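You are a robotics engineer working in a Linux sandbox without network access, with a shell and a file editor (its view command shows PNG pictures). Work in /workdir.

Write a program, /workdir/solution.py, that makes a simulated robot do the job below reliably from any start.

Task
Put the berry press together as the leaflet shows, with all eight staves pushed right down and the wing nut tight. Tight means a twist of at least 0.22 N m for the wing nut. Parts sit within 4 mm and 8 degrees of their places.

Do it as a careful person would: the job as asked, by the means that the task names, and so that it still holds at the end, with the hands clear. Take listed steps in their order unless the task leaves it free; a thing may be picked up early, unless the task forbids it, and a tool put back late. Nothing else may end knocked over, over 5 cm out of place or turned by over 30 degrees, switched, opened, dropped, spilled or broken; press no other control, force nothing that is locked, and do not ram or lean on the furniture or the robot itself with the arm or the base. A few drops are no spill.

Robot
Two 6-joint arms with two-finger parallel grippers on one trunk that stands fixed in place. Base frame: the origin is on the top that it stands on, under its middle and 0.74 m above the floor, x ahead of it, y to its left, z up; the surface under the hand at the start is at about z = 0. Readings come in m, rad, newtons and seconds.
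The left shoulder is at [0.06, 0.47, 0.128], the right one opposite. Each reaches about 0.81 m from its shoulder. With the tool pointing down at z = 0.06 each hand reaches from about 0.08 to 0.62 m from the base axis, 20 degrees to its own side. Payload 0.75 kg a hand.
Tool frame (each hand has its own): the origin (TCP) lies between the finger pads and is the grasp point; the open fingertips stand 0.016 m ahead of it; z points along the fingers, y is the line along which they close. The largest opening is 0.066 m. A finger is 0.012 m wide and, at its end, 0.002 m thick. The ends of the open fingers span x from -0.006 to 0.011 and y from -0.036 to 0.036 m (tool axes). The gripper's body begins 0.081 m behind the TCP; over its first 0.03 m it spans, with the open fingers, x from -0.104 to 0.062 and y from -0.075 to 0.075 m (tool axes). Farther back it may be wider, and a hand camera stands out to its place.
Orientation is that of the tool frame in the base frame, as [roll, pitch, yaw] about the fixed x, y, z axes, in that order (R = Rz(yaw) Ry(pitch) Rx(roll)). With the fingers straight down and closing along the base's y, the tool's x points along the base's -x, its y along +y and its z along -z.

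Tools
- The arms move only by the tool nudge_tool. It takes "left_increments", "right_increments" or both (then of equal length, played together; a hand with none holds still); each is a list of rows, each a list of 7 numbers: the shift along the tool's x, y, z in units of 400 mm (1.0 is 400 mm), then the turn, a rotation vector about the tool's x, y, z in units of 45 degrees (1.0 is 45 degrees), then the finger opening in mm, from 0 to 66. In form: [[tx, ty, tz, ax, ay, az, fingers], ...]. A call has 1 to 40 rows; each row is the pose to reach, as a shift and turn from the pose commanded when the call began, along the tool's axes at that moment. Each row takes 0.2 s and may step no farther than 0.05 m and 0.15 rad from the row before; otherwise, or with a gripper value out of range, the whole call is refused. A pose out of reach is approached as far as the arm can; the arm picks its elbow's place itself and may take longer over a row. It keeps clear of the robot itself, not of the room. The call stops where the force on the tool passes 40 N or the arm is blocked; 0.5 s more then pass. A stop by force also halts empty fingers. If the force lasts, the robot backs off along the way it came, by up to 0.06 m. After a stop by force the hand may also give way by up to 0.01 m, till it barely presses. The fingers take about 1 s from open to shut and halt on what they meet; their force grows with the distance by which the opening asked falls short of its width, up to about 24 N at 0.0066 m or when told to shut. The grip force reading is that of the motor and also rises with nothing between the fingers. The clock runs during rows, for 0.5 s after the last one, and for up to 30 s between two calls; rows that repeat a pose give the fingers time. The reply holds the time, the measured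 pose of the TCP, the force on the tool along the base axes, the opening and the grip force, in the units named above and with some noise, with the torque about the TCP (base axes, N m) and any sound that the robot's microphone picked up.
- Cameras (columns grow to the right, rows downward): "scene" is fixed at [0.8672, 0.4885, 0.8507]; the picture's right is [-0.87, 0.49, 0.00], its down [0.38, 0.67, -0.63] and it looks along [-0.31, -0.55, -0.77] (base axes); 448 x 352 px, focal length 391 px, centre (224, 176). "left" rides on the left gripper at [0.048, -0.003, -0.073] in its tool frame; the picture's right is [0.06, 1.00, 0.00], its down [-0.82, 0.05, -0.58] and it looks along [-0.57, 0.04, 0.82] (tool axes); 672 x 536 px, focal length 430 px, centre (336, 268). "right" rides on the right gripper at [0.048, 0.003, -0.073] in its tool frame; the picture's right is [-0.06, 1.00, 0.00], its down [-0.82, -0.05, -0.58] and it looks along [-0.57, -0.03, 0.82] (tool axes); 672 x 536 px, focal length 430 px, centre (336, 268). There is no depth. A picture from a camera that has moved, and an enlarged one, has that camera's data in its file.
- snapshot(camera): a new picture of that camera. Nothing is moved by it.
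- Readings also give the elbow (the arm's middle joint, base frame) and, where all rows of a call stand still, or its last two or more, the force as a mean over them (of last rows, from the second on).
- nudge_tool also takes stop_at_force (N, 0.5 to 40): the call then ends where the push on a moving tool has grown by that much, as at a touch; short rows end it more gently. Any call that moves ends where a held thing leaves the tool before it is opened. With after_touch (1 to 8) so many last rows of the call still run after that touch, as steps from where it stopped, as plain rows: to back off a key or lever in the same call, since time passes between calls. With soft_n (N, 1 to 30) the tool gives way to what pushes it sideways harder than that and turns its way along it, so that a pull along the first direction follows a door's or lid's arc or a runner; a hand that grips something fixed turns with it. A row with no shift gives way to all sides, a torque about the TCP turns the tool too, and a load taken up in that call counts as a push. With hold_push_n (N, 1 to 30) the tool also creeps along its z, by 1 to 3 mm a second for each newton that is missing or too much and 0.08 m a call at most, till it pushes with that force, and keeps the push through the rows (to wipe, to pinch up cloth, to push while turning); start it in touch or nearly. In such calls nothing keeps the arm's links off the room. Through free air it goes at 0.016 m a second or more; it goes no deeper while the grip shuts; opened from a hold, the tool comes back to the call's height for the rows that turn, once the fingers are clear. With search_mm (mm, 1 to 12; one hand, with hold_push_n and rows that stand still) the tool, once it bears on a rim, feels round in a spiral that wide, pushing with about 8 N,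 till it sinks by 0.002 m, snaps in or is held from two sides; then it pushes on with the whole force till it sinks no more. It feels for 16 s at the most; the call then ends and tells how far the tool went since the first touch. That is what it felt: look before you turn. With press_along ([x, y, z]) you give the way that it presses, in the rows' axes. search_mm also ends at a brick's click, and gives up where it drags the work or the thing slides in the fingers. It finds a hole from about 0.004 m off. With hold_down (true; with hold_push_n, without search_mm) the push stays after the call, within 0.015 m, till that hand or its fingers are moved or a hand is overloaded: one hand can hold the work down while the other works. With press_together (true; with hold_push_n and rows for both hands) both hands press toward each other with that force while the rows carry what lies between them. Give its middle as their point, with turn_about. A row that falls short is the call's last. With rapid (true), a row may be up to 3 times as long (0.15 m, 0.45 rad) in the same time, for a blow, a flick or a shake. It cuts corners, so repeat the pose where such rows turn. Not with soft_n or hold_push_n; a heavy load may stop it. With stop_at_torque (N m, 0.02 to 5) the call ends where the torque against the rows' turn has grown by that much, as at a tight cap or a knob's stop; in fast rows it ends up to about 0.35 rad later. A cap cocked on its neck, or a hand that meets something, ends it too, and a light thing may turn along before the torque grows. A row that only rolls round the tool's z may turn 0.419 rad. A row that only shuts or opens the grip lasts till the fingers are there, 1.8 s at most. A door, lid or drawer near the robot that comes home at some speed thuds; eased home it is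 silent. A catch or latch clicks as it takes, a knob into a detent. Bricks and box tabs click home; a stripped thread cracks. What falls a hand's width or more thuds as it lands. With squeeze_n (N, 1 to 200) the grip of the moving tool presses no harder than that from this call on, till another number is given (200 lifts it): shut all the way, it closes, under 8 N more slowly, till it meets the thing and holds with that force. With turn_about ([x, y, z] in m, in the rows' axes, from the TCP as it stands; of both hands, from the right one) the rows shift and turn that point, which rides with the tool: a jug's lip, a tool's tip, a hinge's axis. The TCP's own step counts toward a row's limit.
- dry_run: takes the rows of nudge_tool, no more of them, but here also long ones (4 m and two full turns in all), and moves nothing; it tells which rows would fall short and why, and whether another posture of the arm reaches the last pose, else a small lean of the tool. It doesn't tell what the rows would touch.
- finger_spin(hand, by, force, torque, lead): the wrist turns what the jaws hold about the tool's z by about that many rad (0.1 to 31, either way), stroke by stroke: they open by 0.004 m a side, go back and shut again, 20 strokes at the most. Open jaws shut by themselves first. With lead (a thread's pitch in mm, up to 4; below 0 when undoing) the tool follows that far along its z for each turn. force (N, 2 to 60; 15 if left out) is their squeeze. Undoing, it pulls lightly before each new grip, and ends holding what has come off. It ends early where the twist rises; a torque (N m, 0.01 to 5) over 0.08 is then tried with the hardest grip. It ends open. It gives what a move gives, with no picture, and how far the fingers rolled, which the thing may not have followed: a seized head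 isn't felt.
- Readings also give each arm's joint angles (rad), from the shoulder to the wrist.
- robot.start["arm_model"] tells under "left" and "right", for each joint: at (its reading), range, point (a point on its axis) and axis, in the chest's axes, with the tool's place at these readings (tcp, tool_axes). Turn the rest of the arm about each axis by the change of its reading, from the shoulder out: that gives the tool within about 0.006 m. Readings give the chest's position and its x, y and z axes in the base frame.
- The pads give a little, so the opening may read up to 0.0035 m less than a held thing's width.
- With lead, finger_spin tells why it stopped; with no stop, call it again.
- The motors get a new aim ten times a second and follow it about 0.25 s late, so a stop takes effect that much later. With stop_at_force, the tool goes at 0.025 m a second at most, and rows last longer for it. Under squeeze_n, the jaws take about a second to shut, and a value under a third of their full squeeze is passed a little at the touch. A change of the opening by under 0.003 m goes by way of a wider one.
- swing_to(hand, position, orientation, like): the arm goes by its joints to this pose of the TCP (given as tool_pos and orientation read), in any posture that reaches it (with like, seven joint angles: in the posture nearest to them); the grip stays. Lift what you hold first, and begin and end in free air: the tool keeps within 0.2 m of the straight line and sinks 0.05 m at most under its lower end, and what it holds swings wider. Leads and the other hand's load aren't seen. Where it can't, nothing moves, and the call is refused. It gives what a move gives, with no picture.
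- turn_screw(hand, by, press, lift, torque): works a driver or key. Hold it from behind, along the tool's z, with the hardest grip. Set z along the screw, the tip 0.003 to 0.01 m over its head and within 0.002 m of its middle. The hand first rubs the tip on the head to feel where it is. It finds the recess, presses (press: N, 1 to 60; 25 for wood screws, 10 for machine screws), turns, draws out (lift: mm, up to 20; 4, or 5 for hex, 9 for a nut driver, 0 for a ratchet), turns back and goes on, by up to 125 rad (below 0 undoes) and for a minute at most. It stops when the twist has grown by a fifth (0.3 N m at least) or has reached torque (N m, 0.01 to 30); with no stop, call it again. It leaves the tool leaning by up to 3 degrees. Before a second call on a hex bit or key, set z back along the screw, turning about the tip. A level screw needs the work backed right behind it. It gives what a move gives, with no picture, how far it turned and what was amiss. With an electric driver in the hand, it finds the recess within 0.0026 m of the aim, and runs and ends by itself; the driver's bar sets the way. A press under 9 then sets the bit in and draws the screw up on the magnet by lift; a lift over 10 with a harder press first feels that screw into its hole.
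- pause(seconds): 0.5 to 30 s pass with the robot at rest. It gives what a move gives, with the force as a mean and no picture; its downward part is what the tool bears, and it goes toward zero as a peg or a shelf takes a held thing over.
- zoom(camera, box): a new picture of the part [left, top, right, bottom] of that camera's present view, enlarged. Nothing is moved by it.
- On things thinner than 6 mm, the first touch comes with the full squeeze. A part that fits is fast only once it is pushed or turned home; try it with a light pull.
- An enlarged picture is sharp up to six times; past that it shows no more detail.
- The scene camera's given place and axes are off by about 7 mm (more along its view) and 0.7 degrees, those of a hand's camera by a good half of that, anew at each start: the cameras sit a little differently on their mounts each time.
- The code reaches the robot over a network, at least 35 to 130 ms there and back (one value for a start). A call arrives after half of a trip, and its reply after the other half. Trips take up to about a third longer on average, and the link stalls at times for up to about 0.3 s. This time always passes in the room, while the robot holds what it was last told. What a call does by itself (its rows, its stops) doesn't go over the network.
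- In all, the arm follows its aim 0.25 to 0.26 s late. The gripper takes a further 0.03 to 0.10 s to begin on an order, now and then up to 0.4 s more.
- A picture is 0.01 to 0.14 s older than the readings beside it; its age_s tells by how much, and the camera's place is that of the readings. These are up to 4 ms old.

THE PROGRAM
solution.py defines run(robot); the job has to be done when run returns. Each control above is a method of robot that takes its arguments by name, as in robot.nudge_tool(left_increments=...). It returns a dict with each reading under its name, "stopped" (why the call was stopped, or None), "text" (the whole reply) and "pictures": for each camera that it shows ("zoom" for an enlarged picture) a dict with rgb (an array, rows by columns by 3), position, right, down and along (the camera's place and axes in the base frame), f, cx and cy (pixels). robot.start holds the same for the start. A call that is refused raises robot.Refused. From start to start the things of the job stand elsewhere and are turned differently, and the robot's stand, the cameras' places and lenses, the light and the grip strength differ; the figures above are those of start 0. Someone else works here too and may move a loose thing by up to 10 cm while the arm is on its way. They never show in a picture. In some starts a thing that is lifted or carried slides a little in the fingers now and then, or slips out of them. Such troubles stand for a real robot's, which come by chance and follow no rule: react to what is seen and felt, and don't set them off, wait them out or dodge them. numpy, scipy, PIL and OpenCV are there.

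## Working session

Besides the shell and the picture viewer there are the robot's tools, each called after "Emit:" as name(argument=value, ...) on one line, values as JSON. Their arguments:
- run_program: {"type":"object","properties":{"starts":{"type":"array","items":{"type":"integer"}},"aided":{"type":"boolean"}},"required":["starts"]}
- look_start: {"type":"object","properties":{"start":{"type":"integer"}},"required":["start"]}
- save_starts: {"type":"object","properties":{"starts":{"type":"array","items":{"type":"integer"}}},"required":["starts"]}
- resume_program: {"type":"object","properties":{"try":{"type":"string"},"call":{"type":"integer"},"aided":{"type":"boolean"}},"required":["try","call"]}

Start 0 reads:
t: 0.0
left_tool_pos: [0.3012, 0.1852, 0.2507]
left_orientation: [3.129, -0.011, 3.136]
left_contact_force: [0.0, 0.2, -0.3]
left_wrist_torque: [-0.03, 0.0, -0.03]
left_gripper_width: 0.066
left_finger_force: 0.0
left_joint angles: [0.869, 0.061, 0.0, 1.422, 0.0, 1.676, 0.864]
left_elbow: [0.1087, 0.4099, 0.4243]
right_tool_pos: [0.3423, -0.0863, 0.2493]
right_orientation: [-3.128, -0.01, -3.14]
right_contact_force: [0.0, -0.6, -0.3]
right_wrist_torque: [0.03, -0.02, 0.03]
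right_gripper_width: 0.0659
right_finger_force: 0.2
right_joint angles: [0.937, 0.482, 0.0, 0.81, 0.0, 1.868, 0.934]
right_elbow: [0.1745, -0.3172, 0.3668]
chest position: [0.0001, 0.0001, 0.128]
chest axes: [[1.0, -0.0002, 0.0], [0.0002, 1.0, 0.0], [0.0, 0.0, 1.0]]
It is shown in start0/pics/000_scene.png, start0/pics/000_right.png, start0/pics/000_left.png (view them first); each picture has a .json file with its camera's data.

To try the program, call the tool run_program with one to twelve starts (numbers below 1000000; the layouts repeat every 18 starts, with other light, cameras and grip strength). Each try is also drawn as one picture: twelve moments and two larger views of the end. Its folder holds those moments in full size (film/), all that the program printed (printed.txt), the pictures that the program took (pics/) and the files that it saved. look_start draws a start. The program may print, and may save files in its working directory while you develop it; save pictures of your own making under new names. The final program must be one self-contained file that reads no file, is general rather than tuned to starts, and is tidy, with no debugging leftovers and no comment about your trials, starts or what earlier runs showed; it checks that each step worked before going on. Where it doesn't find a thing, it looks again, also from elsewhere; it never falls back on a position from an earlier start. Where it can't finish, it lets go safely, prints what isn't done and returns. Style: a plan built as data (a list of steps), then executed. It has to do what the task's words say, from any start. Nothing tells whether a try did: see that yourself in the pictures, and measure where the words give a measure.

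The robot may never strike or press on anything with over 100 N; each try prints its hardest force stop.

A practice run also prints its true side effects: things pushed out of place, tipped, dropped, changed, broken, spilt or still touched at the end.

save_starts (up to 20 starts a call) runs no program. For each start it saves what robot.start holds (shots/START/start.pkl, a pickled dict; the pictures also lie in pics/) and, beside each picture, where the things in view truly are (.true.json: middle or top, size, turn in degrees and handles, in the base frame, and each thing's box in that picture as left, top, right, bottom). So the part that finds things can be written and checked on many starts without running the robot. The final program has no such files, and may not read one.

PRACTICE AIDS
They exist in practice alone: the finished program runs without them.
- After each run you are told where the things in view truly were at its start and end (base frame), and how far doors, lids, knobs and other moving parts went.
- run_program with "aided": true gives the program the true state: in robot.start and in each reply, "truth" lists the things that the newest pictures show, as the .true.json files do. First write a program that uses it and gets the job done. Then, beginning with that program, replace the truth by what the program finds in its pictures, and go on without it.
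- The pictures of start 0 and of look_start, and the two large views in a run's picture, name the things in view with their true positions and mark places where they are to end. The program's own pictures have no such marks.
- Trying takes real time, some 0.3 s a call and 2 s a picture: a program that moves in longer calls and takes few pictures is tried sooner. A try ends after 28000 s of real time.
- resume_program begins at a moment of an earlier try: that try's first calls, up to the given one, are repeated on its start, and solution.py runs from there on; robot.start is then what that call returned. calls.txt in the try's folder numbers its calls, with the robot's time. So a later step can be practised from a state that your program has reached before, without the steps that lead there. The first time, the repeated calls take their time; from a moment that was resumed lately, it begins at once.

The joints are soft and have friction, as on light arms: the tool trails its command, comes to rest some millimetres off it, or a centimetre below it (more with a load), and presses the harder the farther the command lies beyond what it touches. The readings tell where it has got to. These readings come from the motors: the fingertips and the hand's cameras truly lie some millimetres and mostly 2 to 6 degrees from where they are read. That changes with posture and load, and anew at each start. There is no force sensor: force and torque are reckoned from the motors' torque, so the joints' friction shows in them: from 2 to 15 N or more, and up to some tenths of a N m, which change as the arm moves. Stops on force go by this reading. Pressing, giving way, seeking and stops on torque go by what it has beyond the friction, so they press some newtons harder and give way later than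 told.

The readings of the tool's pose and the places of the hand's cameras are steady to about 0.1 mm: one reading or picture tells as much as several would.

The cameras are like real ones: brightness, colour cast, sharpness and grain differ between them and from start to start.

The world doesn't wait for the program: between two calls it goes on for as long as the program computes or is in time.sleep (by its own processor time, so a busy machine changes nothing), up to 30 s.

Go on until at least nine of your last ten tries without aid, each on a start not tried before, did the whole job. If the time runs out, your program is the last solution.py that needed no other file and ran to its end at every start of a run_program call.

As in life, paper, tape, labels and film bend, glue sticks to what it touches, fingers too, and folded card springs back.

```bash
cd /workdir; ls -laR . | head -50; cat start0/pics/*.json; nproc; free -g; python3 -c "import sys,numpy,scipy,cv2,PIL;print(sys.version,numpy.__version__,scipy.__version__,cv2.__version__,PIL.__version__)"; pip list 2>/dev/null
```

```text
.:
total 16
drwxr-xr-x  4 agent agent 4096 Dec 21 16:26 .
drwxr-xr-x 22 root  root  4096 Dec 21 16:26 ..
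drwxr-xr-x  2 agent agent 4096 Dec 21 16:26 pics
drwxr-xr-x  3 agent agent 4096 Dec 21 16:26 start0

./pics:
total 8
drwxr-xr-x 2 agent agent 4096 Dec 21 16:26 .
drwxr-xr-x 4 agent agent 4096 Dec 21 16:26 ..

./start0:
total 12
drwxr-xr-x 3 agent agent 4096 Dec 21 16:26 .
drwxr-xr-x 4 agent agent 4096 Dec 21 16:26 ..
drwxr-xr-x 2 agent agent 4096 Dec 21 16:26 pics

./start0/pics:
total 1184
drwxr-xr-x 2 agent agent   4096 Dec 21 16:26 .
drwxr-xr-x 3 agent agent   4096 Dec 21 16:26 ..
-rw-r--r-- 1 agent agent    198 Jan  1  1970 000_left.json
-rw-r--r-- 1 agent agent 419874 Jan  1  1970 000_left.png
-rw-r--r-- 1 agent agent    200 Jan  1  1970 000_right.json
-rw-r--r-- 1 agent agent 474732 Jan  1  1970 000_right.png
-rw-r--r-- 1 agent agent    195 Jan  1  1970 000_scene.json
-rw-r--r-- 1 agent agent 291676 Jan  1  1970 000_scene.png
{"position": [0.2547, 0.1816, 0.3245], "right": [-0.0562, 0.9983, 0.0138], "down": [0.8224, 0.0385, 0.5676], "along": [0.5661, 0.0432, -0.8232], "f": 430.2, "cx": 336.0, "cy": 268.0, "age_s": 0.051}{"position": [0.2949, -0.0823, 0.3223], "right": [0.0561, 0.9984, -0.0136], "down": [0.8224, -0.0384, 0.5675], "along": [0.5661, -0.043, -0.8232], "f": 430.2, "cx": 336.0, "cy": 268.0, "age_s": 0.047}{"position": [0.8672, 0.4885, 0.8507], "right": [-0.8697, 0.4935, 0.0], "down": [0.3823, 0.6738, -0.6324], "along": [-0.3121, -0.55, -0.7747], "f": 390.8, "cx": 224.0, "cy": 176.0, "age_s": 0.03}2
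               total        used        free      shared  buff/cache   available
Mem:               3           0           3           0           0           3
Swap:              0           0           0
3.13.15 (main, Aug  5 2026, 12:25:43) [GCC 15.3.0] 2.3.5 1.16.1 4.12.0 12.3.0
```

View /workdir/start0/pics/000_scene.png

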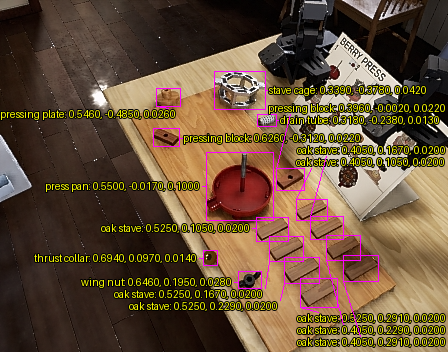

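View /workdir/start0/pics/000_right.png

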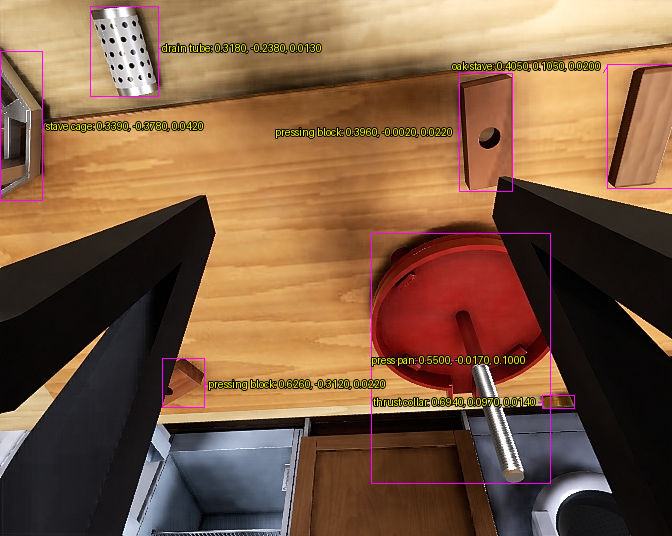

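View /workdir/start0/pics/000_left.png

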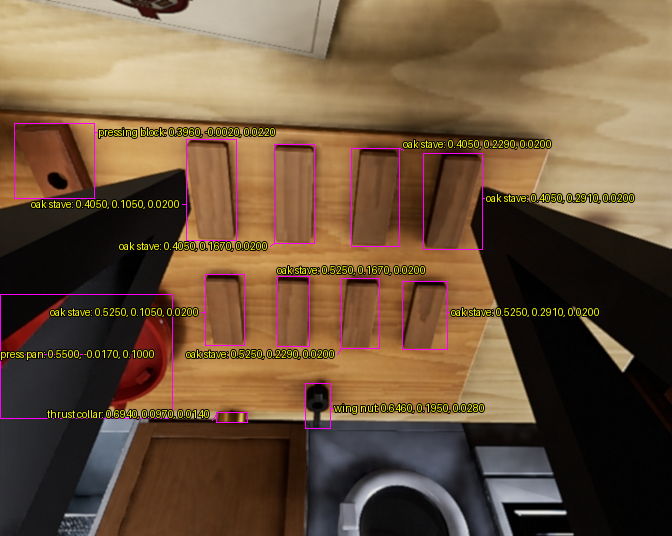

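Emit:
save_starts(starts=[0,1,2,3,4,5,6,7,8,9,10,11,12,13,14,15,16,17])

```text
shots/0: start.pkl, pics/000_scene.true.json, pics/000_right.true.json, pics/000_left.true.json
shots/1: start.pkl, pics/000_scene.true.json, pics/000_right.true.json, pics/000_left.true.json
shots/2: start.pkl, pics/000_scene.true.json, pics/000_right.true.json, pics/000_left.true.json
shots/3: start.pkl, pics/000_scene.true.json, pics/000_right.true.json, pics/000_left.true.json
shots/4: start.pkl, pics/000_scene.true.json, pics/000_right.true.json, pics/000_left.true.json
shots/5: start.pkl, pics/000_scene.true.json, pics/000_right.true.json, pics/000_left.true.json
shots/6: start.pkl, pics/000_scene.true.json, pics/000_right.true.json, pics/000_left.true.json
shots/7: start.pkl, pics/000_scene.true.json, pics/000_right.true.json, pics/000_left.true.json
shots/8: start.pkl, pics/000_scene.true.json, pics/000_right.true.json, pics/000_left.true.json
shots/9: start.pkl, pics/000_scene.true.json, pics/000_right.true.json, pics/000_left.true.json
shots/10: start.pkl, pics/000_scene.true.json, pics/000_right.true.json, pics/000_left.true.json
shots/11: start.pkl, pics/000_scene.true.json, pics/000_right.true.json, pics/000_left.true.json
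shots/12: start.pkl, pics/000_scene.true.json, pics/000_right.true.json, pics/000_left.true.json
shots/13: start.pkl, pics/000_scene.true.json, pics/000_right.true.json, pics/000_left.true.json
shots/14: start.pkl, pics/000_scene.true.json, pics/000_right.true.json, pics/000_left.true.json
shots/15: start.pkl, pics/000_scene.true.json, pics/000_right.true.json, pics/000_left.true.json
shots/16: start.pkl, pics/000_scene.true.json, pics/000_right.true.json, pics/000_left.true.json
shots/17: start.pkl, pics/000_scene.true.json, pics/000_right.true.json, pics/000_left.true.json
```

Emit:
look_start(start=1)

```text
t: 0.0
left_tool_pos: [0.3131, 0.163, 0.2491]
left_orientation: [3.129, -0.01, 3.138]
left_contact_force: [-0.1, -0.1, -0.7]
left_wrist_torque: [0.0, -0.01, -0.03]
left_gripper_width: 0.066
left_finger_force: 0.1
left_joint angles: [0.881, 0.147, 0.0, 1.314, 0.0, 1.698, 0.876]
left_elbow: [0.126, 0.3918, 0.418]
right_tool_pos: [0.3437, -0.0802, 0.248]
right_orientation: [-3.128, -0.011, -3.138]
right_contact_force: [-0.5, -0.2, -0.6]
right_wrist_torque: [0.02, 0.0, -0.03]
right_gripper_width: 0.066
right_finger_force: 0.0
right_joint angles: [0.941, 0.513, 0.0, 0.763, 0.0, 1.885, 0.937]
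right_elbow: [0.1795, -0.3078, 0.3584]
chest position: [-0.0001, -0.0, 0.1278]
chest axes: [[1.0, -0.0002, 0.0], [0.0002, 1.0, 0.0], [0.0, 0.0, 1.0]]
pictures: runs/002_start1/pics/000_scene.png, runs/002_start1/pics/000_right.png, runs/002_start1/pics/000_left.png
```

```bash
cd /workdir; ls shots/0 shots/0/pics; cat shots/0/pics/000_scene.true.json; echo; python3 -c "
import pickle
d=pickle.load(open('shots/0/start.pkl','rb'))
for k,v in d.items():
    if k=='pictures':
        for c,p in v.items(): print(c,{a:(b.shape if a=='rgb' else b) for a,b in p.items()})
    else: print(k,repr(v))
"
```

```text
shots/0:
pics
start.pkl

shots/0/pics:
000_left.json
000_left.png
000_left.true.json
000_right.json
000_right.png
000_right.true.json
000_scene.json
000_scene.png
000_scene.true.json
{"time_s": 0.0, "things": [{"name": "press pan", "centre": [0.55, -0.017, 0.1], "size": [0.154, 0.177, 0.171], "yaw": 92.0, "tilt": 0, "foot_top_z": [0.014, 0.185], "box": [206, 152, 273, 220]}, {"name": "stave cage", "centre": [0.339, -0.378, 0.042], "size": [0.164, 0.119, 0.06], "yaw": -24.0, "tilt": 11, "foot_top_z": [-0.006, 0.09], "box": [214, 71, 265, 109]}, {"name": "oak stave", "centre": [0.525, 0.105, 0.02], "size": [0.011, 0.028, 0.08], "yaw": -160.0, "tilt": 90, "foot_top_z": [0.014, 0.025], "box": [256, 217, 288, 241]}, {"name": "oak stave", "centre": [0.525, 0.167, 0.02], "size": [0.011, 0.028, 0.08], "yaw": -160.0, "tilt": 90, "foot_top_z": [0.014, 0.025], "box": [269, 236, 303, 261]}, {"name": "oak stave", "centre": [0.525, 0.229, 0.02], "size": [0.011, 0.028, 0.08], "yaw": -160.0, "tilt": 90, "foot_top_z": [0.014, 0.025], "box": [284, 257, 319, 283]}, {"name": "oak stave", "centre": [0.525, 0.291, 0.02], "size": [0.011, 0.028, 0.08], "yaw": -160.0, "tilt": 90, "foot_top_z":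 [0.014, 0.025], "box": [300, 278, 337, 307]}, {"name": "oak stave", "centre": [0.405, 0.105, 0.02], "size": [0.011, 0.028, 0.08], "yaw": -160.0, "tilt": 90, "foot_top_z": [0.014, 0.025], "box": [296, 199, 327, 220]}, {"name": "oak stave", "centre": [0.405, 0.167, 0.02], "size": [0.011, 0.028, 0.08], "yaw": -160.0, "tilt": 90, "foot_top_z": [0.014, 0.025], "box": [310, 216, 343, 239]}, {"name": "oak stave", "centre": [0.405, 0.229, 0.02], "size": [0.011, 0.028, 0.08], "yaw": -160.0, "tilt": 90, "foot_top_z": [0.014, 0.025], "box": [326, 235, 360, 260]}, {"name": "oak stave", "centre": [0.405, 0.291, 0.02], "size": [0.011, 0.028, 0.08], "yaw": -160.0, "tilt": 90, "foot_top_z": [0.014, 0.025], "box": [343, 255, 378, 281]}, {"name": "drain tube", "centre": [0.318, -0.238, 0.013], "size": [0.026, 0.026, 0.05], "yaw": 88.0, "tilt": 90, "foot_top_z": [-0.005, 0.031], "box": [257, 114, 276, 126]}, {"name": "pressing plate", "centre": [0.546, -0.485, 0.026], "size": [0.078, 0.078, 0.034], "yaw": -39.0, "tilt": 14, "foot_top_z": [-0.004, 0.055], "box": [156, 88, 180, 106]}, {"name": "pressing block", "centre": [0.626, -0.312, 0.022], "size": [0.072, 0.03, 0.016], "yaw": 121.0, "tilt": 0, "foot_top_z": [0.014, 0.03], "box": [153, 128, 179, 146]}, {"name": "pressing block", "centre": [0.396, -0.002, 0.022], "size": [0.072, 0.03, 0.016], "yaw": -174.0, "tilt": 0, "foot_top_z": [0.014, 0.03], "box": [276, 168, 304, 190]}, {"name": "thrust collar", "centre": [0.694, 0.097, 0.014], "size": [0.034, 0.034, 0.01], "yaw": -91.0, "tilt": 35, "foot_top_z": [0.0, 0.028], "box": [203, 250, 217, 265]}, {"name": "wing nut", "centre": [0.646, 0.195, 0.028], "size": [0.058, 0.026, 0.028], "yaw": -179.0, "tilt": 0, "foot_top_z": [0.014, 0.042], "box": [238, 271, 261, 288]}]}
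stopped None
text 't: 0.0\nleft_tool_pos: [0.3012, 0.1852, 0.2507]\nleft_orientation: [3.129, -0.011, 3.136]\nleft_contact_force: [0.0, 0.2, -0.3]\nleft_wrist_torque: [-0.03, 0.0, -0.03]\nleft_gripper_width: 0.066\nleft_finger_force: 0.0\nleft_joint angles: [0.869, 0.061, 0.0, 1.422, 0.0, 1.676, 0.864]\nleft_elbow: [0.1087, 0.4099, 0.4243]\nright_tool_pos: [0.3423, -0.0863, 0.2493]\nright_orientation: [-3.128, -0.01, -3.14]\nright_contact_force: [0.0, -0.6, -0.3]\nright_wrist_torque: [0.03, -0.02, 0.03]\nright_gripper_width: 0.0659\nright_finger_force: 0.2\nright_joint angles: [0.937, 0.482, 0.0, 0.81, 0.0, 1.868, 0.934]\nright_elbow: [0.1745, -0.3172, 0.3668]\nchest position: [0.0001, 0.0001, 0.128]\nchest axes: [[1.0, -0.0002, 0.0], [0.0002, 1.0, 0.0], [0.0, 0.0, 1.0]]'
t 0.0
left_tool_pos [0.3012, 0.1852, 0.2507]
left_orientation [3.129, -0.011, 3.136]
left_contact_force [0.0, 0.2, -0.3]
left_wrist_torque [-0.03, 0.0, -0.03]
left_gripper_width 0.066
left_finger_force 0.0
left_joint angles [0.869, 0.061, 0.0, 1.422, 0.0, 1.676, 0.864]
left_elbow [0.1087, 0.4099, 0.4243]
right_tool_pos [0.3423, -0.0863, 0.2493]
right_orientation [-3.128, -0.01, -3.14]
right_contact_force [0.0, -0.6, -0.3]
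right_wrist_torque [0.03, -0.02, 0.03]
right_gripper_width 0.0659
right_finger_force 0.2
right_joint angles [0.937, 0.482, 0.0, 0.81, 0.0, 1.868, 0.934]
right_elbow [0.1745, -0.3172, 0.3668]
chest position [0.0001, 0.0001, 0.128]
chest axes [[1.0, -0.0002, 0.0], [0.0002, 1.0, 0.0], [0.0, 0.0, 1.0]]
scene {'position': array([0.8672, 0.4885, 0.8507]), 'right': array([-0.8697,  0.4935,  0.    ]), 'down': array([ 0.3823,  0.6738, -0.6324]), 'along': array([-0.3121, -0.55  , -0.7747]), 'f': 390.8, 'cx': 224.0, 'cy': 176.0, 'age_s': 0.03, 'rgb': (352, 448, 3)}
right {'position': array([ 0.2949, -0.0823,  0.3223]), 'right': array([ 0.0561,  0.9984, -0.0136]), 'down': array([ 0.8224, -0.0384,  0.5675]), 'along': array([ 0.5661, -0.043 , -0.8232]), 'f': 430.2, 'cx': 336.0, 'cy': 268.0, 'age_s': 0.047, 'rgb': (536, 672, 3)}
left {'position': array([0.2547, 0.1816, 0.3245]), 'right': array([-0.0562,  0.9983,  0.0138]), 'down': array([0.8224, 0.0385, 0.5676]), 'along': array([ 0.5661,  0.0432, -0.8232]), 'f': 430.2, 'cx': 336.0, 'cy': 268.0, 'age_s': 0.051, 'rgb': (536, 672, 3)}
arm_model {'left': {'at': [0.8683, 0.06056, 0.0, 1.42227, 0.0, 1.67552, 0.86324], 'range': [[-3.05433, 3.05433], [-1.81514, 1.22173], [0.0, 0.0], [0.03491, 3.10669], [-3.05433, 3.05433], [-1.8326, 2.19911], [-3.05433, 3.05433]], 'point': [[0.06, 0.47, -0.048], [0.06, 0.47, 0.0], [0.06, 0.47, 0.0], [0.1101, 0.4108, 0.2959], [0.2388, 0.2587, 0.3135], [0.3032, 0.1827, 0.3223], [0.3021, 0.184, 0.2175]], 'axis': [[0.0, 0.0, -1.0], [0.7633, 0.6461, 0.0], [0.0, 0.0, 0.0], [0.7633, 0.6461, 0.0], [-0.6436, 0.7603, -0.088], [0.7633, 0.6461, 0.0], [0.0108, -0.0127, 0.9999]], 'slides': [False, False, False, False, False, False, False], 'tcp': [0.3011, 0.1852, 0.1226], 'tool_axes': [[-0.9999, 0.0044, 0.0101], [0.0045, 0.9999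, 0.0127], [-0.01, 0.0127, -0.9999]]}, 'right': {'at': [0.93672, 0.48119, 0.0, 0.81036, 0.00052, 1.8675, 0.93305], 'range': [[-3.05433, 3.05433], [-1.81514, 1.22173], [0.0, 0.0], [0.03491, 3.10669], [-3.05433, 3.05433], [-1.8326, 2.19911], [-3.05433, 3.05433]], 'point': [[0.06, -0.47, -0.048], [0.06, -0.47, 0.0], [0.06, -0.47, 0.0], [0.1736, -0.3156, 0.2384], [0.2875, -0.1607, 0.2935], [0.3444, -0.0833, 0.3211], [0.3433, -0.0848, 0.2164]], 'axis': [[0.0, 0.0, 1.0], [-0.8056, 0.5925, 0.0], [0.0, 0.0, 0.0], [-0.8056, 0.5925, 0.0], [0.5695, 0.7744, 0.2756], [-0.8057, 0.5924, 0.0004], [-0.0107, -0.0139, -0.9998]], 'slides': [False, False, False, False, False, False, False], 'tcp': [0.3423, -0.0861, 0.1214], 'tool_axes': [[-0.9999, -0.0028, 0.01], [-0.0029, 0.9999, -0.0138], [-0.01, -0.0139, -0.9999]]}}
```

```bash
cd /workdir; mkdir -p my; python3 -c "
import pickle,numpy as np,cv2
ims=[pickle.load(open(f'shots/{i}/start.pkl','rb'))['pictures']['scene']['rgb'] for i in range(18)]
for k in range(2):
    rows=[np.hstack(ims[k*9+r*3:k*9+r*3+3]) for r in range(3)]
    cv2.imwrite(f'my/scenes{k}.png',np.vstack(rows)[...,::-1])
"
```

```text
(no output)
```

View /workdir/my/scenes0.png

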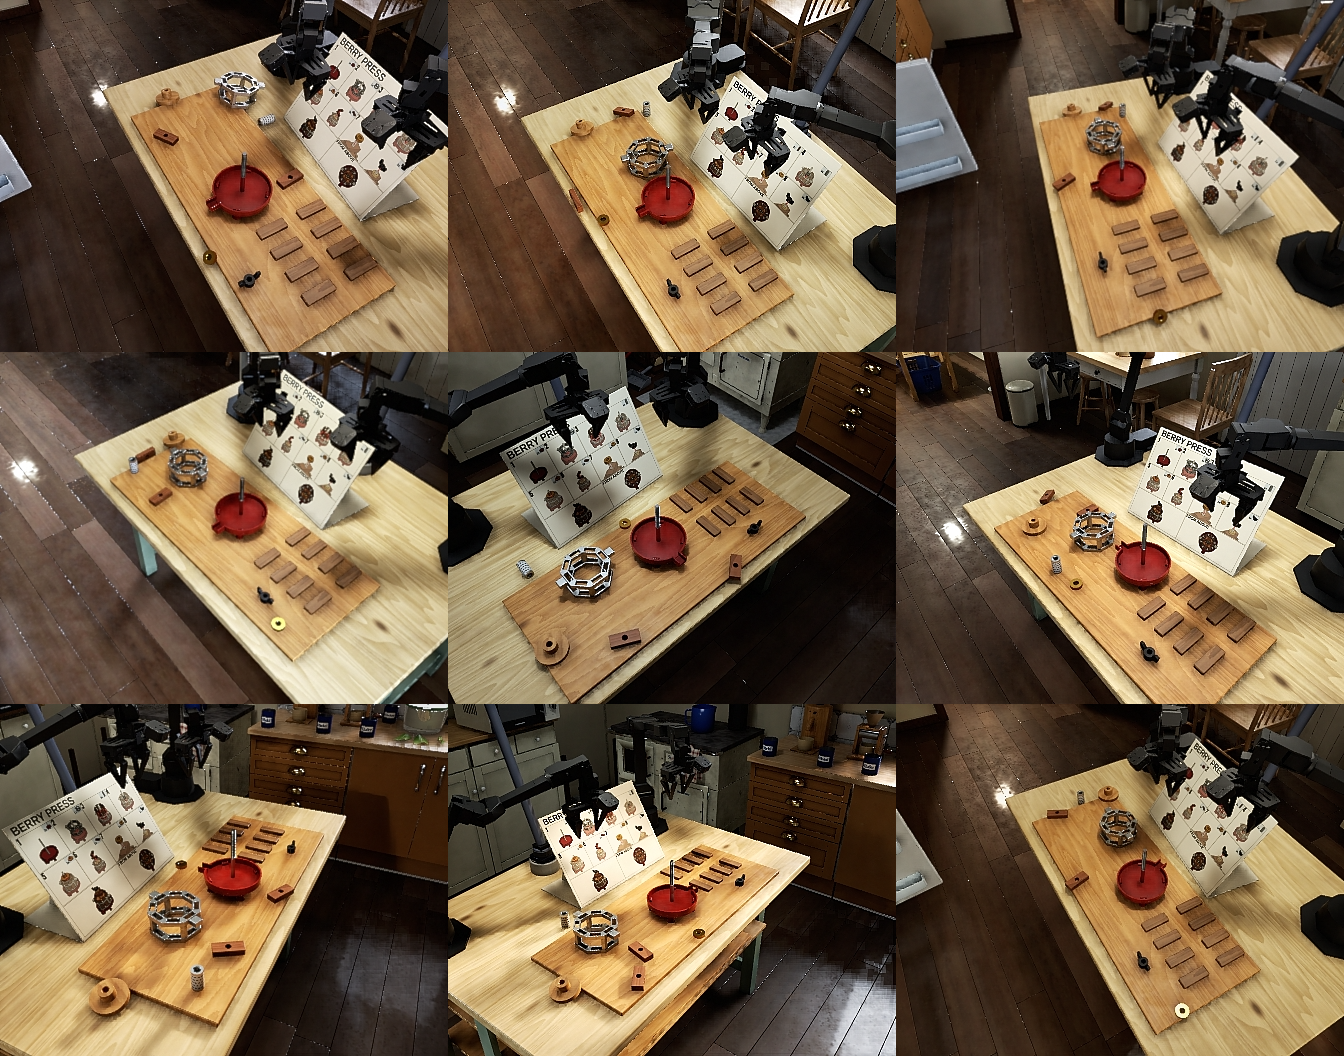

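View /workdir/my/scenes1.png

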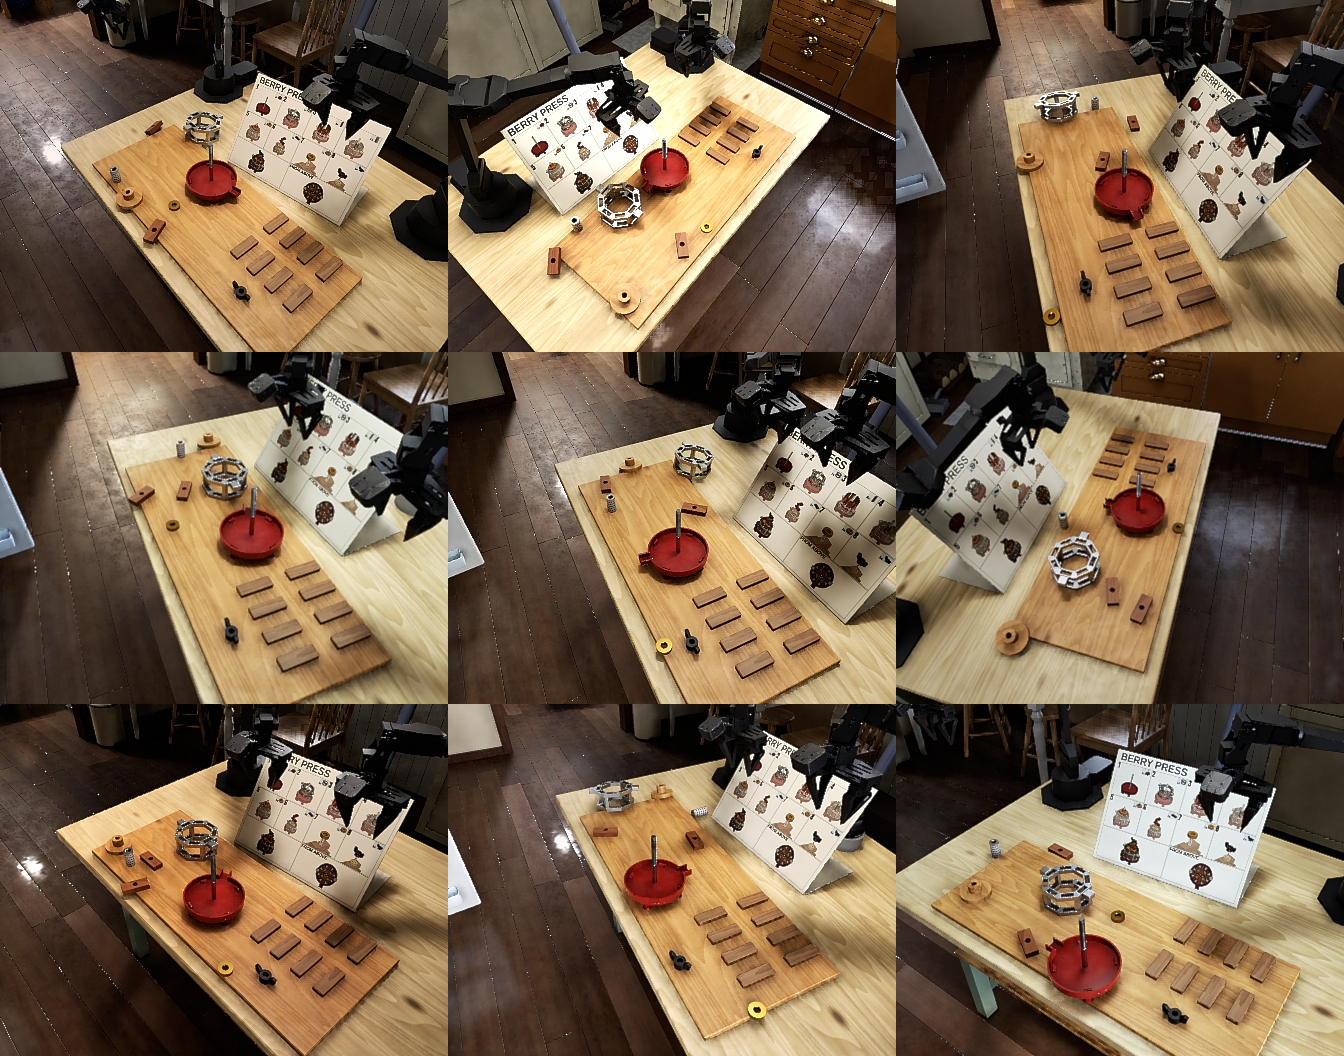

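```bash
cd /workdir; python3 -c "
import json,pickle
for i in range(18):
    th={}
    d=pickle.load(open(f'shots/{i}/start.pkl','rb'))
    print('==',i,d['pictures']['scene']['position'],d['pictures']['scene']['f'],d['pictures']['left']['f'],d['pictures']['right']['f'],d['left_tool_pos'],d['right_tool_pos'],d['chest position'])
    T=json.load(open(f'shots/{i}/pics/000_scene.true.json'))['things']
    st=[t for t in T if t['name']=='oak stave']
    for t in T:
        if t['name']=='oak stave': continue
        print('  ',t['name'][:14].ljust(14),t['centre'],t['yaw'],t['tilt'],t['size'] if t['name'] in('press pan',) else '', [k for k in t if k not in ('name','centre','size','yaw','tilt','foot_top_z','box')])
    print('   staves',len(st),st[0]['centre'],st[-1]['centre'],set(s['yaw'] for s in st))
"
```

```text
== 0 [0.8672 0.4885 0.8507] 390.8 430.2 430.2 [0.3012, 0.1852, 0.2507] [0.3423, -0.0863, 0.2493] [0.0001, 0.0001, 0.128]
   press pan      [0.55, -0.017, 0.1] 92.0 0 [0.154, 0.177, 0.171] []
   stave cage     [0.339, -0.378, 0.042] -24.0 11  []
   drain tube     [0.318, -0.238, 0.013] 88.0 90  []
   pressing plate [0.546, -0.485, 0.026] -39.0 14  []
   pressing block [0.626, -0.312, 0.022] 121.0 0  []
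   pressing block [0.396, -0.002, 0.022] -174.0 0  []
   thrust collar  [0.694, 0.097, 0.014] -91.0 35  []
   wing nut       [0.646, 0.195, 0.028] -179.0 0  []
   staves 8 [0.525, 0.105, 0.02] [0.405, 0.291, 0.02] {-160.0}
== 1 [0.9326 0.7148 1.1439] 483.6 430.2 430.2 [0.3131, 0.163, 0.2491] [0.3437, -0.0802, 0.248] [-0.0001, -0.0, 0.1278]
   press pan      [0.496, 0.0, 0.1] 90.0 0 [0.154, 0.177, 0.171] []
   stave cage     [0.457, -0.168, 0.044] 168.0 0  []
   drain tube     [0.335, -0.385, 0.025] -49.0 0  []
   pressing plate [0.563, -0.425, 0.027] 90.0 16  []
   pressing block [0.407, -0.419, 0.02] 117.0 18  []
   pressing block [0.708, -0.156, 0.015] -94.0 90  []
   thrust collar  [0.672, -0.047, 0.019] 148.0 0  []
   wing nut       [0.62, 0.245, 0.028] 90.0 0  []
   staves 8 [0.525, 0.155, 0.02] [0.405, 0.341, 0.02] {1.0}
== 2 [0.6855 0.7123 0.825 ] 330.8 430.2 430.2 [0.2942, 0.1959, 0.2707] [0.348, -0.0596, 0.2477] [0.0002, -0.0001, 0.128]
   press pan      [0.495, 0.057, 0.1] 92.0 0 [0.154, 0.177, 0.171] []
   stave cage     [0.485, -0.154, 0.044] -87.0 0  []
   drain tube     [0.373, -0.291, 0.039] -140.0 0  []
   pressing plate [0.559, -0.38, 0.025] 163.0 13  []
   pressing block [0.422, -0.364, 0.019] 44.0 19  []
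   pressing block [0.657, -0.008, 0.022] -152.0 0  []
   thrust collar  [0.516, 0.473, 0.016] -20.0 50  []
   wing nut       [0.611, 0.306, 0.028] 92.0 0  []
   staves 8 [0.519, 0.213, 0.02] [0.394, 0.396, 0.02] {5.0}
== 3 [1.1182 0.6679 1.0794] 483.6 430.2 430.2 [0.303, 0.1825, 0.302] [0.337, -0.1054, 0.2489] [-0.0, 0.0001, 0.128]
   press pan      [0.489, -0.051, 0.1] 92.0 0 [0.154, 0.177, 0.171] []
   stave cage     [0.479, -0.31, 0.044] 92.0 0  []
   drain tube     [0.605, -0.437, 0.039] -178.0 0  []
   pressing plate [0.413, -0.491, 0.025] -35.0 13  []
   pressing block [0.609, -0.277, 0.022] 8.0 0  []
   pressing block [0.534, -0.48, 0.015] 4.0 90  []
   thrust collar  [0.631, 0.273, 0.019] -23.0 0  []
   wing nut       [0.606, 0.197, 0.028] 92.0 0  []
   staves 8 [0.513, 0.104, 0.02] [0.389, 0.287, 0.02] {6.0}
== 4 [ 1.0217 -0.4671  0.9183] 400.8 430.2 430.2 [0.3131, 0.1642, 0.2494] [0.267, -0.108, 0.2948] [0.0001, -0.0001, 0.1278]
   press pan      [0.496, -0.05, 0.1] 90.0 0 [0.154, 0.177, 0.171] []
   stave cage     [0.445, -0.255, 0.044] 90.0 0  []
   drain tube     [0.307, -0.369, 0.013] 90.0 90  []
   pressing plate [0.553, -0.428, 0.031] -35.0 0  []
   pressing block [0.645, -0.286, 0.022] 64.0 0  []
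   pressing block [0.675, 0.059, 0.022] -50.0 0  []
   thrust collar  [0.359, -0.073, 0.019] -56.0 0  []
   wing nut       [0.62, 0.195, 0.028] 90.0 0  []
   staves 8 [0.525, 0.105, 0.02] [0.405, 0.291, 0.02] {2.0}
== 5 [0.9434 0.6107 0.776 ] 364.8 430.2 430.2 [0.3382, 0.2449, 0.2513] [0.301, -0.4696, 0.3251] [0.0002, -0.0001, 0.1278]
   press pan      [0.449, 0.093, 0.1] 3.0 0 [0.154, 0.177, 0.171] []
   stave cage     [0.472, -0.091, 0.044] -179.0 0  []
   drain tube     [0.633, -0.049, 0.039] -72.0 0  []
   pressing plate [0.59, -0.255, 0.031] -119.0 0  []
   pressing block [0.468, -0.381, 0.015] -141.0 17  []
   pressing block [0.414, -0.208, 0.022] 5.0 0  []
   thrust collar  [0.622, 0.03, 0.019] 130.0 0  []
   wing nut       [0.613, 0.309, 0.028] 91.0 0  []
   staves 8 [0.52, 0.218, 0.02] [0.397, 0.402, 0.02] {-3.0}
== 6 [ 0.8965 -0.8917  0.6669] 416.6 430.2 430.2 [0.323, 0.1425, 0.2507] [0.273, -0.0945, 0.293] [-0.0, -0.0002, 0.128]
   press pan      [0.52, -0.047, 0.1] -92.0 0 [0.154, 0.177, 0.171] []
   stave cage     [0.476, -0.253, 0.044] -18.0 0  []
   drain tube     [0.611, -0.397, 0.039] -86.0 0  []
   pressing plate [0.465, -0.494, 0.024] -29.0 11  []
   pressing block [0.625, -0.28, 0.022] 31.0 0  []
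   pressing block [0.664, -0.035, 0.022] -116.0 0  []
   thrust collar  [0.356, -0.018, 0.019] -75.0 0  []
   wing nut       [0.62, 0.195, 0.028] 90.0 0  []
   staves 8 [0.525, 0.105, 0.02] [0.405, 0.291, 0.02] {161.0}
== 7 [ 1.24   -0.9217  0.8667] 483.6 430.2 430.2 [0.3537, 0.308, 0.2741] [0.2859, -0.0396, 0.2496] [0.0001, -0.0, 0.1278]
   press pan      [0.519, 0.066, 0.1] 169.0 0 [0.154, 0.177, 0.171] []
   stave cage     [0.438, -0.19, 0.044] 178.0 0  []
   drain tube     [0.308, -0.189, 0.025] -1.0 0  []
   pressing plate [0.508, -0.379, 0.025] 105.0 13  []
   pressing block [0.635, -0.245, 0.022] 125.0 0  []
   pressing block [0.574, -0.164, 0.022] 169.0 0  []
   thrust collar  [0.655, -0.001, 0.019] 43.0 0  []
   wing nut       [0.614, 0.303, 0.028] 89.0 0  []
   staves 8 [0.518, 0.214, 0.02] [0.4, 0.401, 0.02] {148.0}
== 8 [0.8674 0.595  0.8906] 355.4 430.2 430.2 [0.2965, 0.1928, 0.3067] [0.3479, -0.062, 0.2492] [0.0, -0.0001, 0.128]
   press pan      [0.475, 0.075, 0.1] -73.0 0 [0.154, 0.177, 0.171] []
   stave cage     [0.439, -0.154, 0.044] 90.0 0  []
   drain tube     [0.473, -0.379, 0.025] 1.0 0  []
   pressing plate [0.37, -0.354, 0.031] 17.0 0  []
   pressing block [0.584, -0.343, 0.022] 154.0 0  []
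   pressing block [0.651, -0.036, 0.022] -166.0 0  []
   thrust collar  [0.598, 0.448, 0.019] -70.0 0  []
   wing nut       [0.615, 0.296, 0.028] 90.0 0  []
   staves 8 [0.52, 0.206, 0.02] [0.401, 0.392, 0.02] {-7.0}
== 9 [0.8966 0.5524 0.8236] 361.5 430.2 430.2 [0.2782, 0.2193, 0.3249] [0.367, -0.6662, 0.263] [0.0001, -0.0003, 0.128]
   press pan      [0.436, -0.032, 0.1] -167.0 0 [0.154, 0.177, 0.171] []
   stave cage     [0.298, -0.267, 0.038] -179.0 8  []
   drain tube     [0.65, -0.254, 0.039] -105.0 0  []
   pressing plate [0.659, -0.16, 0.031] 100.0 0  []
   pressing block [0.419, -0.407, 0.014] 21.0 29  []
   pressing block [0.667, -0.007, 0.022] -152.0 0  []
   thrust collar  [0.573, -0.051, 0.019] 44.0 0  []
   wing nut       [0.604, 0.278, 0.028] 91.0 0  []
   staves 8 [0.511, 0.187, 0.02] [0.388, 0.371, 0.02] {11.0}
== 10 [ 0.8323 -0.5463  0.9412] 353.0 430.2 430.2 [0.3087, 0.172, 0.2509] [0.3246, -0.1376, 0.2498] [-0.0, 0.0001, 0.1281]
   press pan      [0.388, -0.071, 0.1] 6.0 0 [0.154, 0.177, 0.171] []
   stave cage     [0.375, -0.245, 0.044] 4.0 0  []
   drain tube     [0.323, -0.368, 0.039] -164.0 0  []
   pressing plate [0.571, -0.422, 0.031] -175.0 0  []
   pressing block [0.352, -0.476, 0.018] 135.0 16  []
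   pressing block [0.587, -0.215, 0.022] -43.0 0  []
   thrust collar  [0.604, -0.125, 0.019] 24.0 0  []
   wing nut       [0.566, 0.199, 0.028] 91.0 0  []
   staves 8 [0.473, 0.107, 0.02] [0.349, 0.291, 0.02] {5.0}
== 11 [0.7274 0.6655 0.7469] 371.1 430.2 430.2 [0.3207, 0.269, 0.2947] [0.3405, -0.0912, 0.2491] [0.0, -0.0002, 0.128]
   press pan      [0.508, 0.034, 0.1] -178.0 0 [0.154, 0.177, 0.171] []
   stave cage     [0.591, -0.428, 0.041] 18.0 11  []
   drain tube     [0.463, -0.425, 0.025] 130.0 0  []
   pressing plate [0.724, -0.2, 0.031] -32.0 0  []
   pressing block [0.366, -0.298, 0.008] 82.0 0  []
   pressing block [0.522, -0.131, 0.022] -117.0 0  []
   thrust collar  [0.753, 0.282, 0.005] 145.0 0  []
   wing nut       [0.67, 0.245, 0.028] 90.0 0  []
   staves 8 [0.575, 0.155, 0.02] [0.455, 0.341, 0.02] {-1.0}
== 12 [0.7992 0.6199 0.7471] 418.9 430.2 430.2 [0.3402, 0.2426, 0.2511] [0.3353, -0.109, 0.2497] [-0.0001, 0.0001, 0.1282]
   press pan      [0.474, -0.033, 0.1] -20.0 0 [0.154, 0.177, 0.171] []
   stave cage     [0.455, -0.251, 0.044] 91.0 0  []
   drain tube     [0.522, -0.447, 0.039] 54.0 0  []
   pressing plate [0.415, -0.49, 0.025] -23.0 12  []
   pressing block [0.569, -0.267, 0.022] -119.0 0  []
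   pressing block [0.683, -0.291, 0.022] -148.0 0  []
   thrust collar  [0.639, -0.147, 0.019] 150.0 0  []
   wing nut       [0.622, 0.202, 0.028] 91.0 0  []
   staves 8 [0.529, 0.11, 0.02] [0.405, 0.294, 0.02] {1.0}
== 13 [0.8818 0.6498 0.7756] 391.9 430.2 430.2 [0.2956, 0.1953, 0.3018] [0.2865, -0.0342, 0.2726] [0.0001, 0.0, 0.1281]
   press pan      [0.591, 0.042, 0.1] 82.0 0 [0.154, 0.177, 0.171] []
   stave cage     [0.357, -0.301, 0.038] -95.0 8  []
   drain tube     [0.67, -0.217, 0.039] 164.0 0  []
   pressing plate [0.542, -0.401, 0.026] -7.0 14  []
   pressing block [0.65, -0.333, 0.022] -105.0 0  []
   pressing block [0.455, -0.105, 0.022] -41.0 0  []
   thrust collar  [0.716, 0.254, 0.019] 69.0 0  []
   wing nut       [0.661, 0.276, 0.028] 90.0 0  []
   staves 8 [0.566, 0.186, 0.02] [0.445, 0.371, 0.02] {-176.0}
== 14 [ 0.7269 -0.6539  0.8628] 392.1 430.2 430.2 [0.3957, 0.3433, 0.2511] [0.2888, -0.0171, 0.2492] [-0.0001, 0.0, 0.128]
   press pan      [0.545, 0.054, 0.1] -88.0 0 [0.154, 0.177, 0.171] []
   stave cage     [0.449, -0.166, 0.044] 89.0 0  []
   drain tube     [0.365, -0.039, 0.039] -176.0 0  []
   pressing plate [0.376, -0.387, 0.027] 28.0 16  []
   pressing block [0.562, -0.207, 0.022] 111.0 0  []
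   pressing block [0.643, -0.232, 0.022] -98.0 0  []
   thrust collar  [0.678, 0.041, 0.019] -41.0 0  []
   wing nut       [0.607, 0.279, 0.028] -102.0 0  []
   staves 8 [0.533, 0.193, 0.02] [0.415, 0.38, 0.02] {-178.0}
== 15 [1.0095 0.4994 0.7626] 403.6 430.2 430.2 [0.312, 0.1652, 0.2505] [0.3271, -0.1322, 0.2501] [-0.0001, -0.0002, 0.1279]
   press pan      [0.554, -0.052, 0.1] -60.0 0 [0.154, 0.177, 0.171] []
   stave cage     [0.447, -0.26, 0.044] 90.0 0  []
   drain tube     [0.633, -0.33, 0.039] 165.0 0  []
   pressing plate [0.618, -0.42, 0.031] -126.0 0  []
   pressing block [0.587, -0.295, 0.022] 90.0 0  []
   pressing block [0.677, -0.235, 0.022] -19.0 0  []
   thrust collar  [0.67, 0.116, 0.019] 167.0 0  []
   wing nut       [0.621, 0.19, 0.028] 90.0 0  []
   staves 8 [0.527, 0.1, 0.02] [0.406, 0.286, 0.02] {179.0}
== 16 [0.8979 0.6415 0.7191] 394.1 430.2 430.2 [0.3094, 0.1708, 0.2961] [0.3255, -0.1361, 0.2498] [-0.0002, 0.0001, 0.1279]
   press pan      [0.596, -0.038, 0.1] -88.0 0 [0.154, 0.177, 0.171] []
   stave cage     [0.55, -0.489, 0.04] -25.0 9  []
   drain tube     [0.321, -0.318, 0.013] 92.0 90  []
   pressing plate [0.385, -0.477, 0.027] -11.0 16  []
   pressing block [0.639, -0.329, 0.022] -25.0 0  []
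   pressing block [0.417, -0.176, 0.022] -97.0 0  []
   thrust collar  [0.57, 0.358, 0.019] 115.0 0  []
   wing nut       [0.654, 0.197, 0.028] 112.0 0  []
   staves 8 [0.525, 0.105, 0.02] [0.405, 0.291, 0.02] {-179.0}
== 17 [1.1039 0.4494 0.8291] 464.5 430.2 430.2 [0.3081, 0.1732, 0.2764] [0.3707, -0.6602, 0.2678] [0.0001, 0.0001, 0.128]
   press pan      [0.636, 0.026, 0.1] -2.0 0 [0.154, 0.177, 0.171] []
   stave cage     [0.475, -0.143, 0.044] -93.0 0  []
   drain tube     [0.443, -0.432, 0.025] 142.0 0  []
   pressing plate [0.593, -0.346, 0.031] 66.0 0  []
   pressing block [0.334, -0.288, 0.008] 87.0 0  []
   pressing block [0.644, -0.119, 0.022] 59.0 0  []
   thrust collar  [0.459, -0.002, 0.019] 63.0 0  []
   wing nut       [0.62, 0.245, 0.028] 90.0 0  []
   staves 8 [0.525, 0.155, 0.02] [0.405, 0.341, 0.02] {-177.0}
```

```bash
cd /workdir; cat > solution.py <<'E'
def run(robot):
    for box in ([210,40,400,220],[215,45,290,105],[270,50,345,110],[215,90,290,150],[270,95,345,155],[215,130,290,190],[270,140,345,200],[310,60,390,160],[140,200,240,310],[130,150,210,220]):
        r=robot.zoom(camera="scene",box=box)
        print(r["text"][:300], r["pictures"]["zoom"]["rgb"].shape, {k:v for k,v in r["pictures"]["zoom"].items() if k!='rgb'})
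E
```

```text
(no output)
```

Emit:
run_program(starts=[17])

```text
start 17: the program ran to its end; ended at 1 s after 10 calls; force stops 0; side effects: none; picture: runs/003_start17/film.png
truly, at the start (base frame, m): press pan middle [0.636, 0.026, 0.1], turned -2.0 degrees; stave cage middle [0.475, -0.143, 0.044], turned -93.0 degrees; oak stave middle [0.525, 0.155, 0.02], turned -177.0 degrees; oak stave middle [0.525, 0.217, 0.02], turned -177.0 degrees; oak stave middle [0.525, 0.279, 0.02], turned -177.0 degrees; oak stave middle [0.525, 0.341, 0.02], turned -177.0 degrees; oak stave middle [0.405, 0.155, 0.02], turned -177.0 degrees; oak stave middle [0.405, 0.217, 0.02], turned -177.0 degrees; oak stave middle [0.405, 0.279, 0.02], turned -177.0 degrees; oak stave middle [0.405, 0.341, 0.02], turned -177.0 degrees; drain tube middle [0.443, -0.432, 0.025], turned 142.0 degrees; pressing plate middle [0.593, -0.346, 0.031], turned 66.0 degrees; pressing block middle [0.334, -0.288, 0.008], turned 87.0 degrees; pressing block middle [0.644, -0.119, 0.022], turned 59.0 degrees; thrust collar middle [0.459, -0.002, 0.019], turned 63.0 degrees; wing nut middle [0.62, 0.245, 0.028], turned 90.0 degrees
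truly, at the end (base frame, m): press pan middle [0.636, 0.026, 0.1], turned -2.0 degrees; stave cage middle [0.475, -0.143, 0.044], turned -93.0 degrees; oak stave middle [0.525, 0.155, 0.02], turned -177.0 degrees; oak stave middle [0.525, 0.217, 0.02], turned -177.0 degrees; oak stave middle [0.525, 0.279, 0.02], turned -177.0 degrees; oak stave middle [0.525, 0.341, 0.02], turned -177.0 degrees; oak stave middle [0.405, 0.155, 0.02], turned -177.0 degrees; oak stave middle [0.405, 0.217, 0.02], turned -177.0 degrees; oak stave middle [0.405, 0.279, 0.02], turned -177.0 degrees; oak stave middle [0.405, 0.341, 0.02], turned -177.0 degrees; drain tube middle [0.443, -0.432, 0.025], turned 142.0 degrees; pressing plate middle [0.593, -0.346, 0.031], turned 66.0 degrees; pressing block middle [0.334, -0.288, 0.008], turned 87.0 degrees; pressing block middle [0.644, -0.119, 0.022], turned 59.0 degrees; thrust collar middle [0.459, -0.002, 0.019], turned 63.0 degrees; wing nut middle [0.62, 0.245, 0.028], turned 90.0 degrees
wn': array([ 0.5452,  0.3757, -0.7494]), 'along': array([-0.6171, -0.4252, -0.6622]), 'f': 2725.2, 'cx': 56.8, 'cy': 768.5, 'age_s': 0.066}
5.87 times; it has an f, cx and cy of its own (352, 448, 3) {'position': array([1.1039, 0.4494, 0.8291]), 'right': array([-0.5674,  0.8234,  0.    ]), 'down': array([ 0.5452,  0.3757, -0.7494]), 'along': array([-0.6171, -0.4252, -0.6622]), 'f': 2725.2, 'cx': -265.9, 'cy': 739.2, 'age_s': 0.083}
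5.87 times; it has an f, cx and cy of its own (352, 448, 3) {'position': array([1.1039, 0.4494, 0.8291]), 'right': array([-0.5674,  0.8234,  0.    ]), 'down': array([ 0.5452,  0.3757, -0.7494]), 'along': array([-0.6171, -0.4252, -0.6622]), 'f': 2725.2, 'cx': 56.8, 'cy': 504.5, 'age_s': 0.09}
5.87 times; it has an f, cx and cy of its own (352, 448, 3) {'position': array([1.1039, 0.4494, 0.8291]), 'right': array([-0.5674,  0.8234,  0.    ]), 'down': array([ 0.5452,  0.3757, -0.7494]), 'along': array([-0.6171, -0.4252, -0.6622]), 'f': 2725.2, 'cx': -265.9, 'cy': 475.2, 'age_s': 0.086}
5.87 times; it has an f, cx and cy of its own (352, 448, 3) {'position': array([1.1039, 0.4494, 0.8291]), 'right': array([-0.5674,  0.8234,  0.    ]), 'down': array([ 0.5452,  0.3757, -0.7494]), 'along': array([-0.6171, -0.4252, -0.6622]), 'f': 2725.2, 'cx': 56.8, 'cy': 269.9, 'age_s': 0.083}
5.87 times; it has an f, cx and cy of its own (352, 448, 3) {'position': array([1.1039, 0.4494, 0.8291]), 'right': array([-0.5674,  0.8234,  0.    ]), 'down': array([ 0.5452,  0.3757, -0.7494]), 'along': array([-0.6171, -0.4252, -0.6622]), 'f': 2725.2, 'cx': -265.9, 'cy': 211.2, 'age_s': 0.08}
3.52 times; it has an f, cx and cy of its own (352, 448, 3) {'position': array([1.1039, 0.4494, 0.8291]), 'right': array([-0.5674,  0.8234,  0.    ]), 'down': array([ 0.5452,  0.3757, -0.7494]), 'along': array([-0.6171, -0.4252, -0.6622]), 'f': 1635.1, 'cx': -219.5, 'cy': 408.3, 'age_s': 0.077}
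3.20 times; it has an f, cx and cy of its own (352, 448, 3) {'position': array([1.1039, 0.4494, 0.8291]), 'right': array([-0.5674,  0.8234,  0.    ]), 'down': array([ 0.5452,  0.3757, -0.7494]), 'along': array([-0.6171, -0.4252, -0.6622]), 'f': 1486.5, 'cx': 332.8, 'cy': -76.8, 'age_s': 0.114}
5.03 times; it has an f, cx and cy of its own (352, 448, 3) {'position': array([1.1039, 0.4494, 0.8291]), 'right': array([-0.5674,  0.8234,  0.    ]), 'down': array([ 0.5452,  0.3757, -0.7494]), 'along': array([-0.6171, -0.4252, -0.6622]), 'f': 2335.9, 'cx': 495.5, 'cy': 130.7, 'age_s': 0.101}
```

```bash
cd /workdir; ls runs/003_start17 runs/003_start17/*/; cat runs/003_start17/calls.txt; python3 -c "
import cv2,glob,numpy as np
f=sorted(glob.glob('runs/003_start17/pics/*zoom*.png'));print(f)
ims=[cv2.imread(x) for x in f]
ims+=[ims[0]*0]*2
cv2.imwrite('my/leaf.png',np.vstack([np.hstack(ims[i*3:i*3+3]) for i in range(4)]))
"
```

```text
runs/003_start17:
calls.txt
film
film.png
pics
printed.txt
solution.py

runs/003_start17/film/:
00_0s.png
01_0s.png
02_0s.png
03_0s.png
04_0s.png
05_0s.png
06_1s.png
07_1s.png
08_1s.png
09_1s.png
10_1s.png
11_1s.png

runs/003_start17/pics/:
000_left.json
000_left.png
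000_right.json
000_right.png
000_scene.json
000_scene.png
001_zoom.json
001_zoom.png
002_zoom.json
002_zoom.png
003_zoom.json
003_zoom.png
004_zoom.json
004_zoom.png
005_zoom.json
005_zoom.png
006_zoom.json
006_zoom.png
007_zoom.json
007_zoom.png
008_zoom.json
008_zoom.png
009_zoom.json
009_zoom.png
010_zoom.json
010_zoom.png
1 0.1 s zoom
2 0.3 s zoom
3 0.4 s zoom
4 0.6 s zoom
5 0.7 s zoom
6 0.8 s zoom
7 0.9 s zoom
8 1.1 s zoom
9 1.2 s zoom
10 1.4 s zoom
['runs/003_start17/pics/001_zoom.png', 'runs/003_start17/pics/002_zoom.png', 'runs/003_start17/pics/003_zoom.png', 'runs/003_start17/pics/004_zoom.png', 'runs/003_start17/pics/005_zoom.png', 'runs/003_start17/pics/006_zoom.png', 'runs/003_start17/pics/007_zoom.png', 'runs/003_start17/pics/008_zoom.png', 'runs/003_start17/pics/009_zoom.png', 'runs/003_start17/pics/010_zoom.png']
```

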